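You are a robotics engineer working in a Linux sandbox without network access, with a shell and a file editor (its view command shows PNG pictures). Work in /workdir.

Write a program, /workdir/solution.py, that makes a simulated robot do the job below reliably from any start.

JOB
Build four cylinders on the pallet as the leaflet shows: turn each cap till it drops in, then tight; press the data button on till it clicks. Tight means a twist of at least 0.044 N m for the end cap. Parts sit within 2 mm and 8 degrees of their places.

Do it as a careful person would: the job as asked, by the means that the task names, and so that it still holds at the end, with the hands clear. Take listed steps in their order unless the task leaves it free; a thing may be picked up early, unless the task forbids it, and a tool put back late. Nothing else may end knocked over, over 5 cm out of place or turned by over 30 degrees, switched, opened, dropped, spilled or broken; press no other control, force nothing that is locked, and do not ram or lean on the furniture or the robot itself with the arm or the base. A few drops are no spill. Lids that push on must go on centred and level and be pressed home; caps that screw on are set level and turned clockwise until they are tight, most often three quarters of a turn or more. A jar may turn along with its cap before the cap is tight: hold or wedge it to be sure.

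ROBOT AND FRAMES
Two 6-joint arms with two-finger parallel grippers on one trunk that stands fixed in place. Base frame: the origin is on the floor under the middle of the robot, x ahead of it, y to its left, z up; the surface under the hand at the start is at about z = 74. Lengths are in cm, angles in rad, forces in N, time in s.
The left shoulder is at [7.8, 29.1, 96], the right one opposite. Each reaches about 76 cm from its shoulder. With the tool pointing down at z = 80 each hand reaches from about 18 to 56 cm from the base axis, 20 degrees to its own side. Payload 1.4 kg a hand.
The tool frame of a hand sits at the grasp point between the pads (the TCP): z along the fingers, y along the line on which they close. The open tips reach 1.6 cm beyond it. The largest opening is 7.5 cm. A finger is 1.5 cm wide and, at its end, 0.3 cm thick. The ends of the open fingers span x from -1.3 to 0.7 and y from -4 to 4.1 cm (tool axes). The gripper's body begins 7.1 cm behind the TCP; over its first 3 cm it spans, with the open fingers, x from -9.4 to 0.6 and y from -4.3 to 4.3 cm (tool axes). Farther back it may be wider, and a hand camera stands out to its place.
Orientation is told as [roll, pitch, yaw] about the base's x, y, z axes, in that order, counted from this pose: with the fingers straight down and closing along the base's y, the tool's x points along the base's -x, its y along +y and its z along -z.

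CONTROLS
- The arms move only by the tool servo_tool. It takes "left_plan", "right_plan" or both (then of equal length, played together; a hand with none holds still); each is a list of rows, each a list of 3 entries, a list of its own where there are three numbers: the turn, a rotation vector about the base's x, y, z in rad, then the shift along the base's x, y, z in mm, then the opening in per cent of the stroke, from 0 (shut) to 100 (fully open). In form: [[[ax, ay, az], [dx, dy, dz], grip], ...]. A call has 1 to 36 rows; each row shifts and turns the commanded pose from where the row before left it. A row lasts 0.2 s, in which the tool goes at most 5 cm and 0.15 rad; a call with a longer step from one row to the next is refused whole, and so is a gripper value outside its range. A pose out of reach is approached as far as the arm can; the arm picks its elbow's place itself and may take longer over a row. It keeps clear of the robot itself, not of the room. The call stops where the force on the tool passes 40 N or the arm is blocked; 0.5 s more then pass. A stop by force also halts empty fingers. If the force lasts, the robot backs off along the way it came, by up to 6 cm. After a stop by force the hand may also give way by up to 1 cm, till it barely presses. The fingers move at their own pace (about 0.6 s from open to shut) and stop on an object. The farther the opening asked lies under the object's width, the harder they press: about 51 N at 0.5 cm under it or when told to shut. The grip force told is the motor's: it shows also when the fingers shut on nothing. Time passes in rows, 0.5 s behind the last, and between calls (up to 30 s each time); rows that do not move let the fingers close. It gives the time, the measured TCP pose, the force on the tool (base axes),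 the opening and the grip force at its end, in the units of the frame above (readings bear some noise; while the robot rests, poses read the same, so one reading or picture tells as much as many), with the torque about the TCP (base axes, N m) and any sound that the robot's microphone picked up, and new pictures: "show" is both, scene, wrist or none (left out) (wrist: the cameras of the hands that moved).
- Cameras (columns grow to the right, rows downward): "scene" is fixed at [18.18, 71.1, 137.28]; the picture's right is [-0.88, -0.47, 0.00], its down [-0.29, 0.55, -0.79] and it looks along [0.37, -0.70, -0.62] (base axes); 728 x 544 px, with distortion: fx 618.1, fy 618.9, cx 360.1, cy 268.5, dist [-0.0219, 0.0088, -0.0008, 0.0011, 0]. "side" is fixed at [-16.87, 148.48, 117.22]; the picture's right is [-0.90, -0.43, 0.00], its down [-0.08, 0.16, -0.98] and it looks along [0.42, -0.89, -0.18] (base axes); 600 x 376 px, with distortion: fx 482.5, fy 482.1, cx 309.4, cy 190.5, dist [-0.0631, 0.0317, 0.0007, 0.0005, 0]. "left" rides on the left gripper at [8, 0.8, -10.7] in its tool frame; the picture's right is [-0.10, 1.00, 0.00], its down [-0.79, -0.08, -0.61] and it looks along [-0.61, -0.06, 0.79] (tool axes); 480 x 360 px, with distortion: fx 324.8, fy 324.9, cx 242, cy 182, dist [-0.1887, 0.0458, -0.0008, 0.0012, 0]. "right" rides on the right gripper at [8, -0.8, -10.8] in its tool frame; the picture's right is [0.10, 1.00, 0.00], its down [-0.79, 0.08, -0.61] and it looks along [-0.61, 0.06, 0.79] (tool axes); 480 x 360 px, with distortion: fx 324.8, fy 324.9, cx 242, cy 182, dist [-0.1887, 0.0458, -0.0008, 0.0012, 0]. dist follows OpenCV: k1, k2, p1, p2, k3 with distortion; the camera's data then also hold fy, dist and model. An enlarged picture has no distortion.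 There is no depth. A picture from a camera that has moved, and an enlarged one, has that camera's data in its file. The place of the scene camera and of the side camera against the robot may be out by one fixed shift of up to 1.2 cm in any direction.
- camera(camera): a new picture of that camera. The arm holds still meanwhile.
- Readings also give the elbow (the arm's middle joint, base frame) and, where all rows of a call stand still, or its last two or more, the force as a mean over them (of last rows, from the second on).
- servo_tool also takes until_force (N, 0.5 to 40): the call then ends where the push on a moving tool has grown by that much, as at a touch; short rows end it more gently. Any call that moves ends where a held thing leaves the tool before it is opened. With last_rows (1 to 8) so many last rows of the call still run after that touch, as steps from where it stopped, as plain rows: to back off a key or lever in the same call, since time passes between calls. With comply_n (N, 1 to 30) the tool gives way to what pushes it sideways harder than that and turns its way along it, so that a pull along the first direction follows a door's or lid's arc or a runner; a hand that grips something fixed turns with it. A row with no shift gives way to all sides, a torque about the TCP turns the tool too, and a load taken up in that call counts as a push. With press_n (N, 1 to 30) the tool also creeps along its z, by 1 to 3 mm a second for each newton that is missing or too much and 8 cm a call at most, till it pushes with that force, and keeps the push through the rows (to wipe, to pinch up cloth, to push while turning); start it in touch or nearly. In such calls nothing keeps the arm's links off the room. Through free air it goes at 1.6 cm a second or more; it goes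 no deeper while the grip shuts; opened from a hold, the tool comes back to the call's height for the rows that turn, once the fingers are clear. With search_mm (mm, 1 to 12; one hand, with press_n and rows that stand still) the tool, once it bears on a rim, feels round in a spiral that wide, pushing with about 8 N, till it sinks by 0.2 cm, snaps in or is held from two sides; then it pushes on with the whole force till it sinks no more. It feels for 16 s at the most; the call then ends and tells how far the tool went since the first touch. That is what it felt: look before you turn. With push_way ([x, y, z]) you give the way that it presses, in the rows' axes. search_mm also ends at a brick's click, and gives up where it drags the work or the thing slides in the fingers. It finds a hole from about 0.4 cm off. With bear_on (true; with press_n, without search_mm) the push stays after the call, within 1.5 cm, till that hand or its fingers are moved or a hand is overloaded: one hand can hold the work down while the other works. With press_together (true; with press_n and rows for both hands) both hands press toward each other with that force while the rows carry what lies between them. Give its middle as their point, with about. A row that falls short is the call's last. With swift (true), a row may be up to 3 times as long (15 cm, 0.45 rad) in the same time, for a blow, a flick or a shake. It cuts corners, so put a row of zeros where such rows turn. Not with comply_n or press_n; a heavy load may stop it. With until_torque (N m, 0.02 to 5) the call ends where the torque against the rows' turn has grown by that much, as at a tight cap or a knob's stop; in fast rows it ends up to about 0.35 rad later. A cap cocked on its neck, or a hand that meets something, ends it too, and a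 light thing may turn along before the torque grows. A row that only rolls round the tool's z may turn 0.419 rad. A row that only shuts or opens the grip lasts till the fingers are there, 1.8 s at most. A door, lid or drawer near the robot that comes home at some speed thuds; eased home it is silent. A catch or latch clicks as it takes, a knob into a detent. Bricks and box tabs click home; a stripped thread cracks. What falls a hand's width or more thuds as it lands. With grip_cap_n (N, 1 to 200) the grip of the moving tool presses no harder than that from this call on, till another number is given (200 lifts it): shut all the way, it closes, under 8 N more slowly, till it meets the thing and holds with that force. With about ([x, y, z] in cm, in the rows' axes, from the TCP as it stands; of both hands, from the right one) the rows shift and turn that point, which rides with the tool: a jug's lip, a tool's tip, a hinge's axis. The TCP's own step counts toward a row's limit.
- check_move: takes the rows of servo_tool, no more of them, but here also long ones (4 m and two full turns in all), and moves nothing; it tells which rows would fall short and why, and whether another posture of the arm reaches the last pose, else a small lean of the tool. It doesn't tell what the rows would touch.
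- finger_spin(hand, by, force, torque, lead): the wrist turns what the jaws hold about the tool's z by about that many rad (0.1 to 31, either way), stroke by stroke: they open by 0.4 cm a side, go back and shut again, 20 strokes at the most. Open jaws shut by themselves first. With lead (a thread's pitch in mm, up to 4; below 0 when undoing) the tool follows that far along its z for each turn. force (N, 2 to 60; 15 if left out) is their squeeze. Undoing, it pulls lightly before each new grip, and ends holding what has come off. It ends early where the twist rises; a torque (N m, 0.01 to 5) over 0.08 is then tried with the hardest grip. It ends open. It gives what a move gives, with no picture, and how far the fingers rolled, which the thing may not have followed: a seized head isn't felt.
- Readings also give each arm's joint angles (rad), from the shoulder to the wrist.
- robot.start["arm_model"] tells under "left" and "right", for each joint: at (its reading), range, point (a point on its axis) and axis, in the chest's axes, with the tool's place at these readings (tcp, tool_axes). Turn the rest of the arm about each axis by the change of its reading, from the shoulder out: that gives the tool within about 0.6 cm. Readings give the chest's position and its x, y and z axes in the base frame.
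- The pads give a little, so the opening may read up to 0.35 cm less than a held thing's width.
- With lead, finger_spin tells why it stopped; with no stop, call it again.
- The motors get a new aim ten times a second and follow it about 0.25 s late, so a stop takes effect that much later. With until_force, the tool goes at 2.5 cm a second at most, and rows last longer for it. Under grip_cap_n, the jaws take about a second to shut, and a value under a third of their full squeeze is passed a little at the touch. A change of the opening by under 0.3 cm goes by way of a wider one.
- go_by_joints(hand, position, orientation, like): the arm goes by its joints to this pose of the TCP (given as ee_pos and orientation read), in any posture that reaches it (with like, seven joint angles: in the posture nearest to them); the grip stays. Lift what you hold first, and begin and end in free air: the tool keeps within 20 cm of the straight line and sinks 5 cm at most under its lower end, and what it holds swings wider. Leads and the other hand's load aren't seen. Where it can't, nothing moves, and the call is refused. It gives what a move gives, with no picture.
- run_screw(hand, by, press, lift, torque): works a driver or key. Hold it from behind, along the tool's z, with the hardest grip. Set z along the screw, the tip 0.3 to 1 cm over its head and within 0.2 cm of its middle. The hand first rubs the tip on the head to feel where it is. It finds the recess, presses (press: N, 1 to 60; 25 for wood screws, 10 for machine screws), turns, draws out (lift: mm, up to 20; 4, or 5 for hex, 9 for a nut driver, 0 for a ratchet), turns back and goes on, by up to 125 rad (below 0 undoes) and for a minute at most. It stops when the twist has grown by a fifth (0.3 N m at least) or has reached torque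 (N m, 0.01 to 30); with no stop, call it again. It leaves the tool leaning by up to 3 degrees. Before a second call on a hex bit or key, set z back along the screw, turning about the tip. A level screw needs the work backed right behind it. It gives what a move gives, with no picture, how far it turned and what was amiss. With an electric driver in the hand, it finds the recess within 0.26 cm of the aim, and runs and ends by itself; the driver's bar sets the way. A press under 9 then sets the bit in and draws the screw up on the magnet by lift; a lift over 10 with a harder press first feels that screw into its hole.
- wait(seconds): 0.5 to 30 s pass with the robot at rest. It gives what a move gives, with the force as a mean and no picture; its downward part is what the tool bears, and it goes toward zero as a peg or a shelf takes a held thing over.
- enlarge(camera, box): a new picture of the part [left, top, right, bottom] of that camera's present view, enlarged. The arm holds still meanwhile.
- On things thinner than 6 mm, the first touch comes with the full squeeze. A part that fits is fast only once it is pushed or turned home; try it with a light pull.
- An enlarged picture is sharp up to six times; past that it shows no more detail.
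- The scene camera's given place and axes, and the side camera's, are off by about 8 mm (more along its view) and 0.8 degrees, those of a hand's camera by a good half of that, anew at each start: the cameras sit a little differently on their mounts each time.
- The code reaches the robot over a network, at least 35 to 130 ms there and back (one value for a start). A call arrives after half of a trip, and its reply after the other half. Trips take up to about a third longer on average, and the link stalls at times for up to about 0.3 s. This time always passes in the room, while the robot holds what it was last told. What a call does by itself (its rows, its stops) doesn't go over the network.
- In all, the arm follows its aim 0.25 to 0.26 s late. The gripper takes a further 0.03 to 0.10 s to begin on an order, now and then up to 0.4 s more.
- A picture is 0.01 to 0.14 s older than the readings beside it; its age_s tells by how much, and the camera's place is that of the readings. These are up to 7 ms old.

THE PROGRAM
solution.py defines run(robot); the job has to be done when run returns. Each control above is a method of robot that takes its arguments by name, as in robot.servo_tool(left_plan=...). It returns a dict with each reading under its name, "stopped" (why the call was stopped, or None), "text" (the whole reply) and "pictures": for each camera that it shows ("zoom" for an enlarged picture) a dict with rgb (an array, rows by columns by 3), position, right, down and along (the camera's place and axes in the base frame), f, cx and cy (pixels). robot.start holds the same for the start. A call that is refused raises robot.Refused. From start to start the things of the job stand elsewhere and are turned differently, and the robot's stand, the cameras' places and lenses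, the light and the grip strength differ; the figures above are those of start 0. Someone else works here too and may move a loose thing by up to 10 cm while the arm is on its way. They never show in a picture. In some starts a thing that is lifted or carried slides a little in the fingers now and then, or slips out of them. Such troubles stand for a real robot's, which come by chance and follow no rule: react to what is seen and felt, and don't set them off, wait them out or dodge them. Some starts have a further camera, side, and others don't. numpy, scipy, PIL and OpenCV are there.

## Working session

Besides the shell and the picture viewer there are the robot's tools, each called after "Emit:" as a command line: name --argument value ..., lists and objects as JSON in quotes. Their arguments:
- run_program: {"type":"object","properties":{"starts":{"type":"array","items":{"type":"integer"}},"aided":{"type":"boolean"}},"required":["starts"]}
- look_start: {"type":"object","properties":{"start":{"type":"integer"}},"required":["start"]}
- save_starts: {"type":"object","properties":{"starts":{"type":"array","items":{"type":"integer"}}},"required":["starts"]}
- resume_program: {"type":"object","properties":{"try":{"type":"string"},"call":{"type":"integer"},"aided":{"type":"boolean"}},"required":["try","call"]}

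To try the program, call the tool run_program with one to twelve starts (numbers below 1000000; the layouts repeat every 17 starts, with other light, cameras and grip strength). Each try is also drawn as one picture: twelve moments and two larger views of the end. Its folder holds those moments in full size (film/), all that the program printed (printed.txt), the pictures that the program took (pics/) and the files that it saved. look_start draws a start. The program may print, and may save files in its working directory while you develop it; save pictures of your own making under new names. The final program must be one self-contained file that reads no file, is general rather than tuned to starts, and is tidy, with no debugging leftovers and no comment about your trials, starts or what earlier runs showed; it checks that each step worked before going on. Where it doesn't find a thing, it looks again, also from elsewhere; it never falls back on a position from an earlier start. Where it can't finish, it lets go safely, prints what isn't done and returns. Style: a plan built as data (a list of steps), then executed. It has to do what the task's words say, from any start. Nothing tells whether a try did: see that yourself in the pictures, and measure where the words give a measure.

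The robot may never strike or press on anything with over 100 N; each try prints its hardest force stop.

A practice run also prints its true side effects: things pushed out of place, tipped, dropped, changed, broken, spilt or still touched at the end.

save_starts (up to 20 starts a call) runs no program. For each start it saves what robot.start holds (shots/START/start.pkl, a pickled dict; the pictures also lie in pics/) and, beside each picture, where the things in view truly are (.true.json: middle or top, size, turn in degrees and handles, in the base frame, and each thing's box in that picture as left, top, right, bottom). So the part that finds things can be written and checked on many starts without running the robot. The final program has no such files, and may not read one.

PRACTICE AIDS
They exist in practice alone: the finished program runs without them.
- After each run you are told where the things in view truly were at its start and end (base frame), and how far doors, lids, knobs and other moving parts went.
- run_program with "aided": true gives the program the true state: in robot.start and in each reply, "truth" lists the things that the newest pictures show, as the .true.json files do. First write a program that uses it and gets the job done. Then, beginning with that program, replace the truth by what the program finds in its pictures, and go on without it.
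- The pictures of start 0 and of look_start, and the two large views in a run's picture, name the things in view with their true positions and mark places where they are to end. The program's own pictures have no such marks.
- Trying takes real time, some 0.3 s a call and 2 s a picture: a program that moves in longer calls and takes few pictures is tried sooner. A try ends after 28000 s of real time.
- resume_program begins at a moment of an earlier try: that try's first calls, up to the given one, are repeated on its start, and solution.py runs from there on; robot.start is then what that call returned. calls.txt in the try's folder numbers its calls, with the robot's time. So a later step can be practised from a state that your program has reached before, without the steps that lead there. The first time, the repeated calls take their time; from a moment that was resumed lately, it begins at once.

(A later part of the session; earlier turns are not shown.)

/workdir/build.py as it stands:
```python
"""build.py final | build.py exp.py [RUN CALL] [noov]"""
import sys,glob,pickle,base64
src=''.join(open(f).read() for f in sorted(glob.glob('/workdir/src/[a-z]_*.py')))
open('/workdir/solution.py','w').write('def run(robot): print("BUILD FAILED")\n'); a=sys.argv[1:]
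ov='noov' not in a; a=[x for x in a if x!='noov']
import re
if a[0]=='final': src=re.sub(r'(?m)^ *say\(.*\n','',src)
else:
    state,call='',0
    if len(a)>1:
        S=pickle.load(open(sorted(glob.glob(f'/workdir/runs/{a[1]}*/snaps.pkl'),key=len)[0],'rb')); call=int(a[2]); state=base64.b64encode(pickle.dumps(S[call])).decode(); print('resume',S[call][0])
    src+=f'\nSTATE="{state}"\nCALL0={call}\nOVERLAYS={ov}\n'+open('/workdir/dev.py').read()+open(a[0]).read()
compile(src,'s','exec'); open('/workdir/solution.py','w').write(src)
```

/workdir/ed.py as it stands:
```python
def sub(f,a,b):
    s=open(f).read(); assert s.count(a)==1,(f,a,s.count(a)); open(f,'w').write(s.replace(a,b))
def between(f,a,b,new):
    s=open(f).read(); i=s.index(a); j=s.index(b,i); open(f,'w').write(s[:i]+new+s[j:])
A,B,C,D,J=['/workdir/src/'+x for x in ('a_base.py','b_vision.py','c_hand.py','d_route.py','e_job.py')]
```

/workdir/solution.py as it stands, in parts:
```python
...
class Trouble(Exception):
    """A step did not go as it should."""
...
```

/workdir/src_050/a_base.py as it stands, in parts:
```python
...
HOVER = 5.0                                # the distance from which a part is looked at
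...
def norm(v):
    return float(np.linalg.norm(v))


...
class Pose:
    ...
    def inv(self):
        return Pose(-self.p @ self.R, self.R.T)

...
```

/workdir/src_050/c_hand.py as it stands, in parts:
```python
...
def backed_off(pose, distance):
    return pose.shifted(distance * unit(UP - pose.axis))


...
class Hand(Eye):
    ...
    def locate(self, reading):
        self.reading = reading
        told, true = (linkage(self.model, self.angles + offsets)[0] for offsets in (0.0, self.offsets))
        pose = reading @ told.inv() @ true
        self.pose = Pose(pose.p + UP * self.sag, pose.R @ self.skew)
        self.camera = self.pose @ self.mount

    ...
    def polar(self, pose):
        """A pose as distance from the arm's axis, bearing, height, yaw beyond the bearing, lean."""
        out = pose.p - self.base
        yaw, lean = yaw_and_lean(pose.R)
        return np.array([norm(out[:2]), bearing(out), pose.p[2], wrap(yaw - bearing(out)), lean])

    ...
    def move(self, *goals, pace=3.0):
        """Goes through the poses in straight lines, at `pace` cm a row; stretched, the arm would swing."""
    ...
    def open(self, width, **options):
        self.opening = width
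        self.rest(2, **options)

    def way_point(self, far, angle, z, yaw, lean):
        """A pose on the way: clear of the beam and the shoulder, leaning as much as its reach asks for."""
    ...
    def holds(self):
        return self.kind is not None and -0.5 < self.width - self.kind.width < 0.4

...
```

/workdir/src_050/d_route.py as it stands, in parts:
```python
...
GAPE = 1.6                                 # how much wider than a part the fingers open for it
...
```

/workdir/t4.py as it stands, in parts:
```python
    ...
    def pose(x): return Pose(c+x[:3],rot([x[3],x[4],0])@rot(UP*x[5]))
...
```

```bash
cd /workdir && cat src/c_hand.py
```

```text
# --------------------------------------------------------------------------------------- hands

@functools.lru_cache(maxsize=64)
def hand_points(opening, sign):
    """Balls [x, y, z, radius] in the tool frame that stand for the fingers, body and camera."""
    def line(a, b, count):
        return np.linspace(a, b, count)
    balls = [[[8.7, 0.9 * sign, -11.6, 2.0], [4.0, 0.0, -14.0, 2.0], [-4.4, 0.0, -14.0, 3.8]]]
    for s in (1, -1):
        y = s * (opening / 2 + 0.15)
        balls += [line([0.45, y, 1.45, 0.15], [0.3, y + s * 0.3, -1.1, 0.35], 5),
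                  line([0.3, y + s * 0.3, -1.1, 0.35], [-0.2, y + s * 1.9, -6.4, 0.9], 6),
                  line([-0.55, y, 1.45, 0.15], [-4.7, y + s * 0.2, -3.0, 0.4], 8),
                  line([-4.7, y + s * 0.2, -3.0, 0.4], [-8.9, y + s * 0.4, -5.4, 1.2], 5),
                  line([0.0, s * 3.7, -7.7, 0.7], [-8.8, s * 3.7, -7.7, 0.7], 6)]
    return np.vstack(balls + [line([-8.8, -3.0, -7.7, 0.7], [-8.8, 3.0, -7.7, 0.7], 4)])


def linkage(model, angles):
    """The tool's pose at these joint angles, by the robot's arm model, and its Jacobian."""
    chain, axes, points = Pose(), [], []
    for joint, angle in zip(JOINTS, angles):
        axis, point = unit(np.array(model["axis"][joint])), np.array(model["point"][joint])
        axes.append(chain.R @ axis)
        points.append(chain @ point)
        chain = chain @ Pose().turned(rot(axis * (angle - model["at"][joint])), point)
    tool = chain @ Pose(model["tcp"], rot(rotvec(np.transpose(model["tool_axes"]))))
    return tool, np.vstack([np.cross(axes, tool.p - points).T, np.transpose(axes)])


def joint_angles(model, angles, wanted):
    """The joint angles, found from these, at which the model's tool comes closest to the pose."""
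    weights = np.repeat([1.0, 20.0], 3)
    for _ in range(14):
        tool, jacobian = linkage(model, angles)
        slopes = jacobian * weights[:, None]
        miss = np.r_[wanted.p - tool.p, rotvec(wanted.R @ tool.R.T)] * weights
        step = np.linalg.solve(slopes.T @ slopes + 4.0 * np.eye(6), slopes.T @ miss)
        angles = angles + step / max(1.0, np.abs(step).max() / 0.35)
        if np.abs(step).max() < 0.005:
            break
    return angles


def grasp_pose(kind, place, yaw, lean):
    """The tool's pose with a part that stands at the place between the fingertips."""
    axes = tool_axes(yaw, lean)
    pinch = [0.3 * np.clip(lean / 0.35, -1, 1), 0.0, TIP_Z]
    return Pose(place + UP * (kind.height - kind.bite) - axes @ pinch, axes)


def backed_off(pose, distance):
    return pose.shifted(distance * unit(UP - pose.axis))


def rows_between(a, b, pace):
    """Rows of (turn, shift) that lead from one pose to the other at `pace` cm a row."""
    turn, shift = rotvec(b.R @ a.R.T), b.p - a.p
    if not (norm(shift) < 60.0 and TABLE - 12.0 < b.p[2] < TABLE + 40.0):
        raise Trouble("an arm was about to leave its work space")
    count = int(max(norm(shift) / pace, norm(turn) / min(0.08 * pace, 0.14))) + 1
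    return [(turn / count, shift / count)] * count


class Hand(Eye):
    """An arm with its gripper and camera. Its pose is the reading, put right by what it sees."""

    def __init__(self, robot, side):
        super().__init__(robot, side)
        self.sign = 1.0 if side == "left" else -1.0
        self.base = np.array(robot.start["chest position"]) + [6.0, 30.0 * self.sign, 0.0]
        self.model = robot.start["arm_model"][side]
        self.offsets, self.doubt = np.zeros(6), np.diag(PLAY ** 2)     # of the joints from their readings
        self.learnt_at = np.full(6, np.inf)    # the joint angles at which these were last learnt
        self.skew, self.sag, self.mount = np.eye(3), 0.0, Pose()       # what they leave unexplained
        self.load = 0.0                        # the force with which it is told to press down
        self.clicked = False                   # whether a click was heard as it moved
        self.note(robot.start)
        self.mount = self.told_mount = self.pose.inv() @ told_pose(robot.start["pictures"][side])
        self.locate(self.reading)
        self.opening = self.width
        self.kind, self.grip = None, None      # what it holds, and its pose in the tool frame

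    def note(self, reply):
        self.reply = reply
        self.width = reply[f"{self.name}_grip_width"]
        self.force = np.array(reply[f"{self.name}_force"])
        self.clicked |= any(sound in str(reply.get("heard")) for sound in ("click", "snap"))
        self.angles = np.array(reply[f"{self.name}_joint angles"])[JOINTS]
        axes = Rotation.from_euler("xyz", reply[f"{self.name}_orientation"]).as_matrix() @ DOWNWARD
        self.locate(Pose(reply[f"{self.name}_ee_pos"], axes))

    def locate(self, reading):
        self.reading = reading
        told, true = (linkage(self.model, self.angles + offsets)[0] for offsets in (0.0, self.offsets))
        pose = reading @ told.inv() @ true
        self.pose = Pose(pose.p + UP * self.sag, pose.R @ self.skew)
        self.camera = self.pose @ self.mount

    def viewpoint(self, picture):
        self.locate(told_pose(picture) @ self.told_mount.inv())    # the arm may have settled since
        return self.camera

    @property
    def part(self):
        return self.pose @ self.grip

    @property
    def lowest(self):
        """The height of the lowest corner of the fingertips."""
        return min((self.pose @ finger_corners(side, self.width)[0])[:, 2].min() for side in (1, -1))

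    def fingers(self):
        return [solid(self.pose @ body, 0.04) for side in (1, -1) for body in finger_corners(side, self.width)]

    def solids(self):
        beam = solid(list(itertools.product(*zip(*BEAM))), 0.3)
        return self.fingers() + [beam] + ([self.kind.hull(self.part, 0.04)] if self.kind else [])

    def learn(self, seen, z, noise):
        """Updates the joints' offsets, as a Kalman filter does, by a thing that stands upright at z."""
        jacobian = linkage(self.model, self.angles + self.offsets)[1]
        lever = np.cross(jacobian[3:].T, seen.p - self.pose.p)
        slopes = np.vstack([jacobian[3:5], jacobian[2] + lever[:, 2]])
        miss = np.r_[rotvec(turn_onto(seen.axis, UP))[:2], z - seen.p[2]]
        spread = slopes @ self.doubt @ slopes.T + np.diag(noise ** 2)
        spread *= max(1.0, miss @ np.linalg.solve(spread, miss) / 9.0)     # a wild one counts less
        gain = self.doubt @ slopes.T @ np.linalg.inv(spread)
        self.offsets = self.offsets + gain @ miss
        self.doubt = self.doubt - gain @ slopes @ self.doubt + np.diag((0.01 * PLAY) ** 2)
        self.learnt_at = self.angles
        self.locate(self.reading)

    def level(self, seen, z):
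        news, seen = min(1.0, np.abs(self.angles - self.learnt_at).max() / 0.4), self.pose.inv() @ seen
        self.skew, self.sag = np.eye(3), 0.0
        self.locate(self.reading)
        if news > 0.2:
            noise = np.array([0.008, 0.008, 0.2] if z == PLATE else [0.02, 0.02, 0.35])
            self.learn(self.pose @ seen, z, noise / np.sqrt(news))
        turn = turn_onto((self.pose @ seen).axis, UP)
        self.skew = rot(rotvec(self.pose.R.T @ turn @ self.pose.R))
        self.sag = z - (self.pose @ seen).turned(turn, self.pose.p).p[2]
        self.locate(self.reading)
        return self.pose @ seen

    def posture(self, pose):
        """For a pose of the tool: the wrist's distance from the shoulder, its bend past its end, its roll."""
        wrist = pose @ [-4.4, 0.0, -16.65] - self.base
        out = unit(wrist * [1, 1, 0])
        lean = np.arctan2(pose.axis @ out, -pose.axis[2])
        far = wrist @ out - 2.0 - 7.38 * np.sin(lean)
        high = wrist[2] + 7.38 * np.cos(lean)
        span = np.hypot(far, high)
        elbow = np.arccos(np.clip((span ** 2 + 25.23 ** 2 - 26.4 ** 2) / (2 * span * 25.23), -1.0, 1.0))
        bend = np.arctan2(high, far) - elbow - lean - 0.21 - self.offsets[3]
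        return span, bend, wrap(yaw_and_lean(pose.R)[0] - bearing(out))

    def reaches(self, pose, spare):
        """Whether the joints can take the tool there, with `spare` cm of the arm's length left."""
        span, bend, roll = self.posture(pose)
        return bool(14.0 < span < 51.4 - spare and bend < -0.04 * spare and abs(roll) < 1.85)

    def unease(self, pose):
        """A cost for coming near the end of the arm's stretch or of the wrist's bend."""
        span, bend, _ = self.posture(pose)
        return 0.2 * max(0.0, span - 47.0) ** 2 + 12.0 * max(0.0, bend + 0.12)

    def headroom(self, pose, opening):
        """The least gap between the hand and the beam."""
        balls = hand_points(opening, self.sign)
        return float((box_distance(pose @ balls[:, :3], *BEAM) - balls[:, 3]).min())

    def polar(self, pose):
        """A pose as distance from the arm's axis, bearing, height, yaw beyond the bearing, lean."""
        out = pose.p - self.base
        yaw, lean = yaw_and_lean(pose.R)
        return np.array([norm(out[:2]), bearing(out), pose.p[2], wrap(yaw - bearing(out)), lean])

    def from_polar(self, far, angle, z, yaw, lean):
        return Pose(self.base * [1, 1, 0] + far * heading(angle) + z * UP, tool_axes(angle + yaw, lean))

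    def mirrored(self, far, angle, z, yaw, lean):
        """This hand's counterpart of a pose of the left hand."""
        return self.from_polar(far, self.sign * angle, z, self.sign * yaw, lean)

    def send(self, rows, **options):
        """Plays rows of (turn, shift in cm); returns why they were stopped, or None."""
        grip = float(np.clip(100 * self.opening / STROKE, 0, 100))
        shortfalls = 0
        while rows:
            plan = [[[float(a) for a in turn], [10 * float(d) for d in shift], grip] for turn, shift in rows[:36]]
            self.note(self.call(self.robot.servo_tool, **{f"{self.name}_plan": plan}, **options))
            short = re.search(r"out of reach.*?row (\d+)", self.reply["text"])     # such a row is the call's last
            rows, shortfalls = rows[int(short[1]) if short else 36:], shortfalls + bool(short)
            if self.reply["stopped"] or shortfalls > 8:
                return self.reply["stopped"] or "out of reach"
        return None

    def aim(self, goal, load=0.0):
        """The reading to send the soft arm to, so that the tool is at the goal and presses down so hard."""
        angles = self.angles + self.offsets
        angles = joint_angles(self.model, angles, linkage(self.model, angles)[0] @ self.pose.inv() @ goal)
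        true, jacobian = linkage(self.model, angles)
        wrench = -load * np.r_[UP, np.cross(TIP_Z * goal.axis, UP)]
        told, _ = linkage(self.model, angles - self.offsets + jacobian.T @ wrench / STIFFNESS)
        return Pose(goal.p - UP * self.sag, goal.R @ self.skew.T) @ true.inv() @ told

    def move(self, *goals, pace=3.0):
        """Goes through the poses in straight lines, at `pace` cm a row; stretched, the arm would swing."""
        way, rows = [self.reading] + [self.aim(goal) for goal in goals], []
        for a, b in zip(way, way[1:]):
            span = max(self.posture(a)[0], self.posture(b)[0])
            rows += rows_between(a, b, min(pace, np.interp(span, [45.0, 49.0], [3.0, 1.2])))
        stopped = self.send(rows)
        if stopped:
            raise Trouble(f"the {self.name} arm was stopped: {stopped}")

    def dip(self, goal, rise, fall):
        """Rises, moves as from here to the goal, and comes down, always from the same side.

        Coming the same way each time leaves the joints' friction the same, so small moves are true.
        """
        out = unit((self.pose.p - self.base) * [1, 1, 0])
        top = goal.shifted(UP * rise)
        self.move(self.pose.shifted(UP * rise), top.shifted(0.3 * (np.cross(UP, out) - out)),
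                  top.shifted(-0.4 * UP), top.shifted(-fall * UP), pace=0.7)

    def settle(self, goal, leeway=0.0):
        """Comes down to a pose that is near, and puts right what the soft joints leave over."""
        self.move(goal, pace=0.8)
        for slack in np.linspace(0.2, 0.45, 10):
            off = self.pose.p - goal.p
            say("grasp err", off)
            if off[2] > 0.2 and self.force[2] > 8.0:       # a finger has come down on something
                return False
            if norm(off[:2]) > slack or off[2] < -0.7 * slack - leeway:
                self.dip(goal, 1.8, 1.6)
            elif off[2] > 0.5 * slack + leeway:
                self.move(self.pose.shifted(-UP * min(0.65 * off[2], 0.5)), pace=0.3)
            else:
                return True
        return False

    def strongest(self, goal):
        """The hardest that the fingertips can press at the goal."""
        return 10.0 * GIVE / norm(self.aim(goal, 10.0).p - self.aim(goal).p)

    def press(self, *stages, pace=0.6, **options):
        """Goes through (pose, load) stages, pressing straight down; returns why it stopped, or None."""
        way = [self.aim(*stage) for stage in ((self.pose, self.load),) + stages]
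        stopped = self.send([row for a, b in zip(way, way[1:]) for row in rows_between(a, b, pace)],
                            **options)
        self.load = 0.0 if stopped else stages[-1][1]
        return stopped

    def rise(self, height):
        """Takes any load off, and goes straight up."""
        self.press((self.pose, 0.0), (self.pose.shifted(UP * height), 0.0), pace=0.8)

    def rest(self, rows=1, **options):
        return self.send([(np.zeros(3), np.zeros(3))] * rows, **options)

    def open(self, width, **options):
        self.opening = width
        self.rest(2, **options)

    def way_point(self, far, angle, z, yaw, lean):
        """A pose on the way: clear of the beam and the shoulder, leaning as much as its reach asks for."""
        far = max(far, np.interp(z, [93.0, 99.0], [21.5 + 9.0 * lean, 0.0]))
        pose = self.from_polar(far, angle, z, yaw, lean)
        while self.headroom(pose, STROKE) < 2.0:
            pose = pose.shifted([0.5, 0.0, 0.0])
        poses = [Pose(pose.p, tool_axes(angle + yaw, lean + more)) for more in np.arange(0.0, 0.6, 0.05)]
        return next((pose for spare in (1.5, 0.5) for pose in poses if self.reaches(pose, spare)), poses[0])

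    def travel(self, goal, opening=None):
        """Goes up, draws in, swings round, reaches out and comes down to the goal."""
        a, b = self.polar(self.pose), self.polar(goal)
        way = []
        if norm((goal.p - self.pose.p)[:2]) > 5.0 or abs(a[3] - b[3]) > 0.6:
            near = min(a[0], b[0], 44.0 if abs(a[1] - b[1]) > 0.12 else np.inf)
            stops = [a, np.r_[a[:2], max(a[2], CRUISE), a[3:]],
                     np.r_[min(a[0], near), a[1], max(a[2], CRUISE), a[3], min(a[4], max(b[4], 0.3))],
                     np.r_[min(b[0], near), b[1], max(b[2], CRUISE), b[3], min(b[4], max(a[4], 0.3))],
                     np.r_[b[:2], max(b[2], CRUISE), b[3:]]]
            for start, end in zip(stops, stops[1:]):
                count = int(np.abs((end - start) * [1, start[0], 1, 25, 25]).max() / 7 + 0.99)
                way += [self.way_point(*stop) for stop in np.linspace(start, end, count + 1)[1:]]
        self.opening = self.opening if opening is None else opening
        self.move(*way, goal, pace=3.0)
        if norm(goal.p - self.pose.p) > 0.9 and self.force[2] < 8.0:
            self.move(goal)
        if norm(goal.p - self.pose.p) > 2.0:
            raise Trouble(f"the {self.name} arm did not get where it was sent")

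    def find_fingers(self):
        """Fits the fingers' outlines at two openings; the match shows how the camera sits off its place."""
        views = []
        for width in (7.0, 2.0):
            self.open(width)
            shot = self.look((self.pose @ [0.6, 0.0, 0.0], 0.375 * self.width + 1.7))
            shot.camera = self.told_mount
            views.append((shot, shot.rgb, lambda eye, w=self.width: finger_outline(w), lambda pose: []))
        match = fit_fingers(views)
        say("fingers", self.name, match.pose.p, match.quality)
        return match

    def calibrate(self, poses):
        """Learns where the camera sits, from the first of these poses at which the fingers show well."""
        best = Match(Pose())
        for pose in poses:
            if not best.good(0.75):
                self.travel(pose)
                best = max(best, self.find_fingers(), key=lambda match: match.quality)
        if not best.good(0.55):
            raise Trouble(f"the {self.name} hand's camera does not show its fingers")
        self.mount = best.pose.inv() @ self.told_mount
        self.locate(self.reading)

    def find_part(self, kind, place, screen, others=()):
        """The pose of a part of this kind on the table near the place, and not one of the others."""
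        for balls, reach in (([kind.ball(place, 2.5)], 3.5), ([], 13.0)):
            shot = self.look(*balls)
            near = [spot for spot in candidates(shot, kind, around(place, reach))
                    if all(norm(spot - other) > min(2.5, norm(spot - place)) for other in others)]
            for other in sorted(near, key=lambda spot: norm(spot - place))[:4] + [place] * len(balls):
                match = self.examine(shot, kind, other, 0.6, screen)
                if match:
                    return self.level(match.pose, TABLE)
        return None

    def grasp(self, kind, seen, yaw, lean, screen):
        """Closes in on a part that was seen from the hover, grips and lifts it; False if it is gone."""
        gap = kind.bite + 0.9
        self.move(backed_off(grasp_pose(kind, seen.p, yaw, lean), gap), pace=1.2)
        shot = self.look(kind.ball(seen.p, 0.6))
        match = fit_part(shot, kind, seen, [0.3, 0.3, 0.3, 0.02, 0.02, 1.0], 0.5, self.solids() + screen)
        if not match.good():
            self.move(backed_off(self.pose, HOVER - gap), pace=1.2)
            return False
        seen = self.level(match.pose, TABLE)
        if not self.settle(grasp_pose(kind, seen.p, yaw, lean)):
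            raise Trouble(f"the fingers did not get round the {kind.name}")
        self.opening = 0.0
        self.rest(6, grip_cap_n=kind.squeeze)
        self.kind, self.grip = kind, self.pose.inv() @ seen
        for _ in range(3):                     # till it shows over the pallet
            self.move(backed_off(self.pose, 2.5), pace=1.0)
            if hidden(self.part @ circle(kind.radius, kind.height), self.camera.p, screen).mean() < 0.4:
                break
        self.check_hold(solids=screen)
        return True

    def holds(self):
        return self.kind is not None and -0.5 < self.width - self.kind.width < 0.4

    def check_hold(self, shot=None, solids=()):
        """Makes sure that the part is still held, and sees how it lies in the fingers."""
        kind = self.kind
        if not self.holds():
            raise Trouble(f"the {kind.name} is not in the fingers")
        shot = shot or self.look(kind.ball(self.part.p, 0.6))
        solids, pinch = self.fingers() + list(solids), self.pose @ (UP * TIP_Z)
        match = fit_part(shot, kind, self.part, [0.3, 0.3, 0.3, 0.06, 0.06, 1.0], 0.3, solids)
        for pivot in 0.15 * np.array([0, 1, -1, 2, -2, 3, -3]):
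            if not match.good(0.7):            # it may have slid or pivoted
                guess = self.part.turned(rot(pivot * self.pose.R[:, 1]), pinch)
                other = fit_part(shot, kind, guess, [0.9, 0.9, 0.9, 0.06, 0.06, 1.0], 0.9, solids)
                between = abs((self.pose.inv() @ other.pose @ (UP * (kind.height - kind.bite)))[1]) < 0.25
                if between and other.good(max(0.72, match.quality + 0.15)):
                    match = other
        if not match.good(0.45):
            raise Trouble(f"the {kind.name} is not seen in the fingers")
        self.grip = self.pose.inv() @ match.pose
        say("grip", self.grip @ (UP * (kind.height - kind.bite)), self.grip.axis, self.width)

    def placing(self, point):
        """The tool's pose at which the held part stands upright on the point."""
        part = self.part
        return self.pose.turned(turn_onto(part.axis, UP), part.p).shifted(point - part.p)

    def release(self):
        gap = 0.55 if self.kind is SPRING else 1.0         # wider, the tips could catch in the barrel
        self.opening, self.kind = self.width + gap, None
        self.rest(4)
```

```bash
cd /workdir && cat > t32.py <<'E'
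import re,glob,numpy as np
S={'T':[],'P':[]}
for f in sorted(glob.glob('runs/04[3-9]_*/log.txt')+glob.glob('runs/05*_*/log.txt')):
    for l in open(f):
        m=re.search(r'\[(\d+) .*level (.) q .* skew \[([^\]]*)\] sag (\S+) ([TP])',l)
        if m:
            s=np.linalg.norm([float(x) for x in m[3].split(',')])
            S[m[5]].append((s,float(m[4]),f.split('/')[1],m[1],m[2]))
for k in S:
    a=np.array([x[:2] for x in S[k]])
    print(k,len(a),np.percentile(a[:,0],[50,90,99,99.9,100]).round(2),np.percentile(a[:,1],[0,0.1,1,10,50,90,99,99.9,100]).round(2))
    print(sorted(S[k],reverse=True)[:14])
# width right after closing against the next reading
W=[]
for f in sorted(glob.glob('runs/04[3-9]_*/log.txt')+glob.glob('runs/05*_*/log.txt')):
    L=[l for l in open(f) if re.search(r'\]\s+[lr] \d+ d ',l)]
    for a,b in zip(L,L[1:]):
        m=re.search(r"[lr] 6 d \[0.0,0.0,0.0\].* g (\S+) (\S+) \{'grip_cap_n': (\S+)\}",a)
        if m:
            n=re.search(r" g (\S+) (\S+)",b)
            W.append((float(m[3]),float(m[1]),float(n[1]),f.split('/')[1],a[:12]))
for cap in sorted({w[0] for w in W}):
    a=np.array([w[1:3] for w in W if w[0]==cap])
    print(cap,len(a),'change',np.percentile(a[:,1]-a[:,0],[0,1,50,99,100]).round(2))
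print([w for w in W if abs(w[1]-w[2])>0.08])
import collections
print(collections.Counter((w[0],round(w[1],1)) for w in W))
E
python3 t32.py; grep -n "Kind(" src/*.py | cut -c1-200; sed -n 425,480p src/b_vision.py
```

```text
T 2183 [0.53 0.98 1.71 3.08 3.35] [-1.36 -0.85 -0.63 -0.29 -0.01  0.18  0.32  0.61  1.11]
[(np.float64(3.34702853289302), -0.01, '047_start76', '534', 'l'), (np.float64(3.1282423179798586), -0.81, '047_start83', '371', 'r'), (np.float64(3.0997419247414775), -0.23, '049_start111', '315', 'r'), (np.float64(2.9821804103709084), -0.22, '043_start43', '371', 'r'), (np.float64(2.970807970906231), -0.74, '047_start83', '369', 'r'), (np.float64(2.8999827585694367), -0.26, '044_start60', '252', 'r'), (np.float64(2.667676891979237), 0.23, '049_start100', '634', 'l'), (np.float64(2.5137422302217067), 0.03, '044_start59', '1266', 'r'), (np.float64(2.3681638456829797), 0.18, '044_start54', '368', 'l'), (np.float64(2.317304468558243), 0.17, '049_start100', '324', 'l'), (np.float64(2.1935359582190577), 0.15, '047_start75', '377', 'l'), (np.float64(2.1606017680266767), 0.22, '047_start83', '422', 'l'), (np.float64(2.110118480085893), 1.11, '053_start134', '399', 'l'), (np.float64(2.0280285994038643), -0.05, '049_start103', '115', 'r')]
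P 11633 [0.35 0.7  1.11 1.63 6.76] [-1.98 -0.26 -0.21 -0.13 -0.03  0.07  0.15  0.22  0.59]
[(np.float64(6.7622555408680025), -1.98, '044_start52', '1116', 'l'), (np.float64(3.7122769293251814), 0.1, '044_start62', '534', 'l'), (np.float64(3.6380489276533923), -0.01, '044_start62', '536', 'l'), (np.float64(2.603728096403309), -0.0, '049_start104', '709', 'r'), (np.float64(2.2506443521800596), -0.09, '044_start62', '716', 'l'), (np.float64(2.076776348093362), -0.12, '044_start67', '1062', 'r'), (np.float64(1.776231966833161), -0.13, '044_start62', '861', 'l'), (np.float64(1.7734993656610085), -0.16, '044_start60', '840', 'r'), (np.float64(1.757782694191748), -0.17, '044_start60', '837', 'r'), (np.float64(1.7221788525005177), -0.05, '044_start62', '855', 'l'), (np.float64(1.685793581670069), -0.19, '043_start34', '738', 'l'), (np.float64(1.6723934943666818), -0.03, '044_start62', '624', 'l'), (np.float64(1.6088815991240624), -0.05, '049_start103', '394', 'l'), (np.float64(1.6080111939908877), 0.03, '044_start62', '622', 'l')]
14.0 212 change [-0.03  0.    0.    0.    0.  ]
15.0 213 change [-0.04  0.    0.    0.    0.03]
30.0 480 change [-0.04  0.    0.    0.    0.  ]
40.0 57 change [0. 0. 0. 0. 0.]
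[]
Counter({(30.0, 3.9): 370, (15.0, 0.7): 205, (14.0, 1.4): 111, (30.0, 3.8): 109, (14.0, 1.5): 101, (40.0, 2.1): 57, (15.0, 0.6): 6, (30.0, 4.0): 1, (15.0, 0.0): 1, (15.0, 1.4): 1})
src/a_base.py:315:    return Kind(name, count=2, radius=2.0, height=2.5, width=4.0, bite=1.2, squeeze=30.0, span=3.3,
src/a_base.py:322:    return Kind(name, count=2, radius=radius, height=2.2, width=0.82, bite=0.7, squeeze=15.0, span=0.1,
src/a_base.py:332:SPRING = Kind("spring", count=4, radius=0.75, height=1.6, width=1.5, bite=0.55, squeeze=14.0, span=1.1,
src/a_base.py:336:BUTTON = Kind("data button", count=1, radius=1.11, height=1.34, width=2.2, bite=0.65, squeeze=40.0, span=0.6,
src/a_base.py:340:CAP = Kind("end cap", count=4, radius=2.0, height=0.8, width=4.0, bite=0.45, squeeze=30.0, span=2.2,
        return change @ seen

    def grounded(self, pose, level):
        """Where the line of sight to an upright part meets the table, be the camera level or not."""
        ray = (np.eye(3) if level else turn_onto(pose.axis, UP)) @ (pose.p - self.camera.p)
        return self.camera.p + ray * (TABLE - self.camera.p[2]) / ray[2]

    def find_pallet(self, shot, filled, area, facing):
        """The best match of the pallet within the area, turned by halves so as to face that way."""
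        best, askew = Match(Pose()), copy.copy(shot)
        for tilts in ([UP * 0.0], circle(0.07, 0.0, 6)):   # the camera may be tilted against its reading
            guesses = []
            for tilt in tilts:
                change = Pose().turned(rot(tilt), shot.camera.p)
                askew.camera = change @ shot.camera
                guesses += [(score, change.inv() @ pose) for score, pose in pallet_candidates(askew, filled, area)]
            for _, guess in sorted(guesses, key=lambda guess: -guess[0])[:4]:
                if guess.R[:, 0] @ facing < 0:
                    guess = guess @ Pose(R=rot(UP * PI))
                close = self.look((guess.p, 10.0)) if shot.scale(guess.p) < 12 else shot
                match = settle_pallet(close, filled, guess, self.solids())
                if match.samples > 80 and match.quality > best.quality:
                    best = match
                if best.good(0.7):
                    return best
        return best

    def examine(self, shot, kind, place, slack, screen):
        """The match of a part that stands about at this place on the table, or None."""
        if shot.scale(place) < 24 / kind.radius or not shot.shows(shot.project(place), 2.5 * shot.scale(place)):
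            shot = self.look(kind.ball(place, 0.7))
        spread, solids = [slack, slack, slack, 0.04, 0.04, 1.0], self.solids() + screen
        match = fit_part(shot, kind, Pose(place), spread, 0.6, solids)
        for nearer, least in ((0.0, 0.0), (1.2, 0.0), (-1.2, 0.0), (2.6, 0.82)):       # its distance may be off
            if match.good(0.33) and not match.good(0.82):
                guess = match.pose.shifted(nearer * unit(shot.camera.p - match.pose.p))
                other = fit_part(shot, kind, guess, spread, 0.3, solids)
                match = other if other.quality > max(least, match.quality) else match
        upright = match.pose.tilt < 0.15 and abs(match.pose.p[2] - TABLE) < 3.2 * slack + 0.7 * match.good(0.85)
        return match if match.good(0.68) and upright and has_its_look(shot, kind, match.pose) else None
```

```bash
cd /workdir && cat > t33.py <<'E'
import re,glob,numpy as np
rows={'TP':[], 'PT':[], 'PP':[]}
for f in sorted(glob.glob('runs/04[3-9]_*/log.txt')+glob.glob('runs/05*_*/log.txt')):
    last={}
    for l in open(f):
        m=re.search(r'\[(\d+) .*level (.) q \[([^\]]*)\].* skew \[([^\]]*)\] sag (\S+) ([TP])',l)
        if m:
            q=np.array([float(x) for x in m[3].split(',')]); s=np.array([float(x) for x in m[4].split(',')]); g=float(m[5])
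            if m[2] in last:
                q0,s0,g0,k0=last[m[2]]
                if np.abs(q-q0).max()>0.3 and k0+m[6] in rows:
                    rows[k0+m[6]].append((np.linalg.norm(s),np.linalg.norm(s-s0),abs(g),abs(g-g0)))
            last[m[2]]=(q,s,g,m[6])
for k,v in rows.items():
    a=np.array(v); print(k,len(a),'median',np.median(a,0).round(2),'p99',np.percentile(a,99,axis=0).round(2))
E
python3 t33.py; sed -n 405,426p src/b_vision.py
```

```text
TP 812 median [0.27 0.55 0.05 0.13] p99 [1.07 2.04 0.2  0.71]
PT 807 median [0.52 0.59 0.13 0.17] p99 [1.57 2.09 0.73 0.65]
PP 1304 median [0.38 0.55 0.05 0.06] p99 [1.09 1.56 0.21 0.24]
        return self.centre + self.f * flat * (1 + self.bulge[0] * square + self.bulge[1] * square ** 2)

    def look(self, *balls):
        """The whole view, or the part of it that holds these (middle, radius) balls."""
        if not balls:
            return self.enlarge(self.size / 2, self.size[0])
        corners = np.array([self.pixel(middle) + side * radius * self.f / norm(middle - self.camera.p)
                            for middle, radius in balls for side in (1, -1)])
        return self.enlarge((corners.min(0) + corners.max(0)) / 2,
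                            (np.ptp(corners, axis=0) / self.size).max() * self.size[0])

    def solids(self):
        """What of the robot itself hides the view."""
        return []

    def level(self, seen, z):
        """Takes note that a thing seen at this pose stands upright at z; returns its true pose."""
        turn = turn_onto(seen.axis, UP)
        change = Pose().turned(turn, seen.p).shifted(UP * (z - seen.p[2]))
        self.camera = change @ self.camera
        return change @ seen
```

```bash
cd /workdir && python3 - <<'E'
exec(open('ed.py').read())
sub(C,'''    def level(self, seen, z):
        news, seen = min(1.0, np.abs(self.angles - self.learnt_at).max() / 0.4), self.pose.inv() @ seen
        self.skew, self.sag = np.eye(3), 0.0
        self.locate(self.reading)
''','''    def forget(self):
        """Drops the part of the correction that holds for one posture only."""
        self.skew, self.sag = np.eye(3), 0.0
        self.locate(self.reading)

    def level(self, seen, z):
        news, seen = min(1.0, np.abs(self.angles - self.learnt_at).max() / 0.4), self.pose.inv() @ seen
        self.forget()
''')
sub(C,'''                way += [self.way_point(*stop) for stop in np.linspace(start, end, count + 1)[1:]]
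        self.opening''','''                way += [self.way_point(*stop) for stop in np.linspace(start, end, count + 1)[1:]]
        self.opening''')
sub(C,'''        a, b = self.polar(self.pose), self.polar(goal)
        way = []
        if norm((goal.p - self.pose.p)[:2]) > 5.0 or abs(a[3] - b[3]) > 0.6:
            near''','''        a, b = self.polar(self.pose), self.polar(goal)
        way = []
        if norm((goal.p - self.pose.p)[:2]) > 5.0 or abs(a[3] - b[3]) > 0.6:
            self.forget()
            a = self.polar(self.pose)
            near''')
sub(C,'''        self.kind, self.grip = kind, self.pose.inv() @ seen
        for _ in range(3):''','''        self.kind, self.grip = kind, self.pose.inv() @ seen
        if not self.holds():                   # shut on nothing, or on the wrong part of it
            self.kind = None
            self.open(max(kind.width, self.width) + GAPE)
            self.move(backed_off(self.pose, HOVER), pace=1.0)
            return False
        for _ in range(3):''')
sub(C,'grips and lifts it; False if it is gone."""','grips and lifts it; False if that fails."""')
E
grep -n "GAPE =\|HOVER =\|STROKE =" src/*.py; grep -n "level\|skew" dev.py | head; sed -n '/def travel/,/def find_fingers/p' src/c_hand.py
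```

```text
src/a_base.py:27:HOVER = 5.0                                # the distance from which a part is looked at
src/a_base.py:45:STROKE = 7.5
src/d_route.py:9:GAPE = 1.6                                 # how much wider than a part the fingers open for it
92:_level = Hand.level
94:    r = _level(h, seen, z); q = h.reply[h.name + "_joint angles"]
95:    say("  level", h.name[0], "q", f2(q, 3), "offs", f2(np.degrees(h.offsets), 1), "skew", f2(np.degrees(rotvec(h.skew)), 2), "sag", h.sag, "P" if z == PLATE else "T"); return r
96:Hand.level = _lv
    def travel(self, goal, opening=None):
        """Goes up, draws in, swings round, reaches out and comes down to the goal."""
        a, b = self.polar(self.pose), self.polar(goal)
        way = []
        if norm((goal.p - self.pose.p)[:2]) > 5.0 or abs(a[3] - b[3]) > 0.6:
            self.forget()
            a = self.polar(self.pose)
            near = min(a[0], b[0], 44.0 if abs(a[1] - b[1]) > 0.12 else np.inf)
            stops = [a, np.r_[a[:2], max(a[2], CRUISE), a[3:]],
                     np.r_[min(a[0], near), a[1], max(a[2], CRUISE), a[3], min(a[4], max(b[4], 0.3))],
                     np.r_[min(b[0], near), b[1], max(b[2], CRUISE), b[3], min(b[4], max(a[4], 0.3))],
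                     np.r_[b[:2], max(b[2], CRUISE), b[3:]]]
            for start, end in zip(stops, stops[1:]):
                count = int(np.abs((end - start) * [1, start[0], 1, 25, 25]).max() / 7 + 0.99)
                way += [self.way_point(*stop) for stop in np.linspace(start, end, count + 1)[1:]]
        self.opening = self.opening if opening is None else opening
        self.move(*way, goal, pace=3.0)
        if norm(goal.p - self.pose.p) > 0.9 and self.force[2] < 8.0:
            self.move(goal)
        if norm(goal.p - self.pose.p) > 2.0:
            raise Trouble(f"the {self.name} arm did not get where it was sent")

    def find_fingers(self):
```

```bash
cd /workdir && python3 - <<'E'
exec(open('ed.py').read())
sub(C,'''        a, b = self.polar(self.pose), self.polar(goal)
        way = []
        if norm((goal.p - self.pose.p)[:2]) > 5.0 or abs(a[3] - b[3]) > 0.6:
            self.forget()
            a = self.polar(self.pose)
''','''        way = []
        if norm((goal.p - self.pose.p)[:2]) > 5.0 or abs(self.polar(goal)[3] - self.polar(self.pose)[3]) > 0.6:
            self.forget()
            a, b = self.polar(self.pose), self.polar(goal)
''')
sub(C,'''        if not self.holds():                   # shut on nothing, or on the wrong part of it
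            self.kind = None
            self.open(max(kind.width, self.width) + GAPE)
            self.move(backed_off(self.pose, HOVER), pace=1.0)
            return False
''','''        if not self.holds():
            raise Trouble(f"the fingers did not close on the right part of the {kind.name}")
''')
sub(C,'grips and lifts it; False if that fails."""','grips and lifts it; False if it is gone."""')
E
diff -r src src_050; python3 build.py final && python3 -m pyflakes solution.py; python3 -c "import solution; print(len(open('solution.py').read().splitlines()))"; grep -n "say(\|open(\"\|truth\|pickle" solution.py; cp solution.py solution_054_final.py; rm -rf src_054; cp -r src src_054
```

```text
diff -r src/b_vision.py src_050/b_vision.py
458c458
<         for nearer, least in ((0.0, 0.0), (1.2, 0.0), (-1.2, 0.0), (2.6, 0.82)):       # its distance may be off
---
>         for nearer in (0.0, 1.2, -1.2):
461,463c461,462
<                 other = fit_part(shot, kind, guess, spread, 0.3, solids)
<                 match = other if other.quality > max(least, match.quality) else match
<         upright = match.pose.tilt < 0.15 and abs(match.pose.p[2] - TABLE) < 3.2 * slack + 0.7 * match.good(0.85)
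---
>                 match = max(match, fit_part(shot, kind, guess, spread, 0.3, solids), key=lambda m: m.quality)
>         upright = match.pose.tilt < 0.15 and abs(match.pose.p[2] - TABLE) < 3.2 * slack
diff -r src/c_hand.py src_050/c_hand.py
136,140d135
<     def forget(self):
<         """Drops the part of the correction that holds for one posture only."""
<         self.skew, self.sag = np.eye(3), 0.0
<         self.locate(self.reading)
< 
143c138,139
<         self.forget()
---
>         self.skew, self.sag = np.eye(3), 0.0
>         self.locate(self.reading)
284a281
>         a, b = self.polar(self.pose), self.polar(goal)
286,288c283
<         if norm((goal.p - self.pose.p)[:2]) > 5.0 or abs(self.polar(goal)[3] - self.polar(self.pose)[3]) > 0.6:
<             self.forget()
<             a, b = self.polar(self.pose), self.polar(goal)
---
>         if norm((goal.p - self.pose.p)[:2]) > 5.0 or abs(a[3] - b[3]) > 0.6:
355,356d349
<         if not self.holds():
<             raise Trouble(f"the fingers did not close on the right part of the {kind.name}")
diff -r src/e_job.py src_050/e_job.py
12c12
< ATTEMPTS = 8
---
> ATTEMPTS = 6
217c217
<         for _ in range(ATTEMPTS):
---
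>         for _ in range(ATTEMPTS + 2):
261,262c261,262
<         for height, pace in ((1.5, 1.0), (-0.3, 0.3)):
<             hand.move(hand.placing(spot + UP * height), pace=pace)
---
>         for height in (1.2, -0.3):
>             hand.move(hand.placing(spot + UP * height), pace=1.0)
1979
python3.13: No module named pyflakes
```

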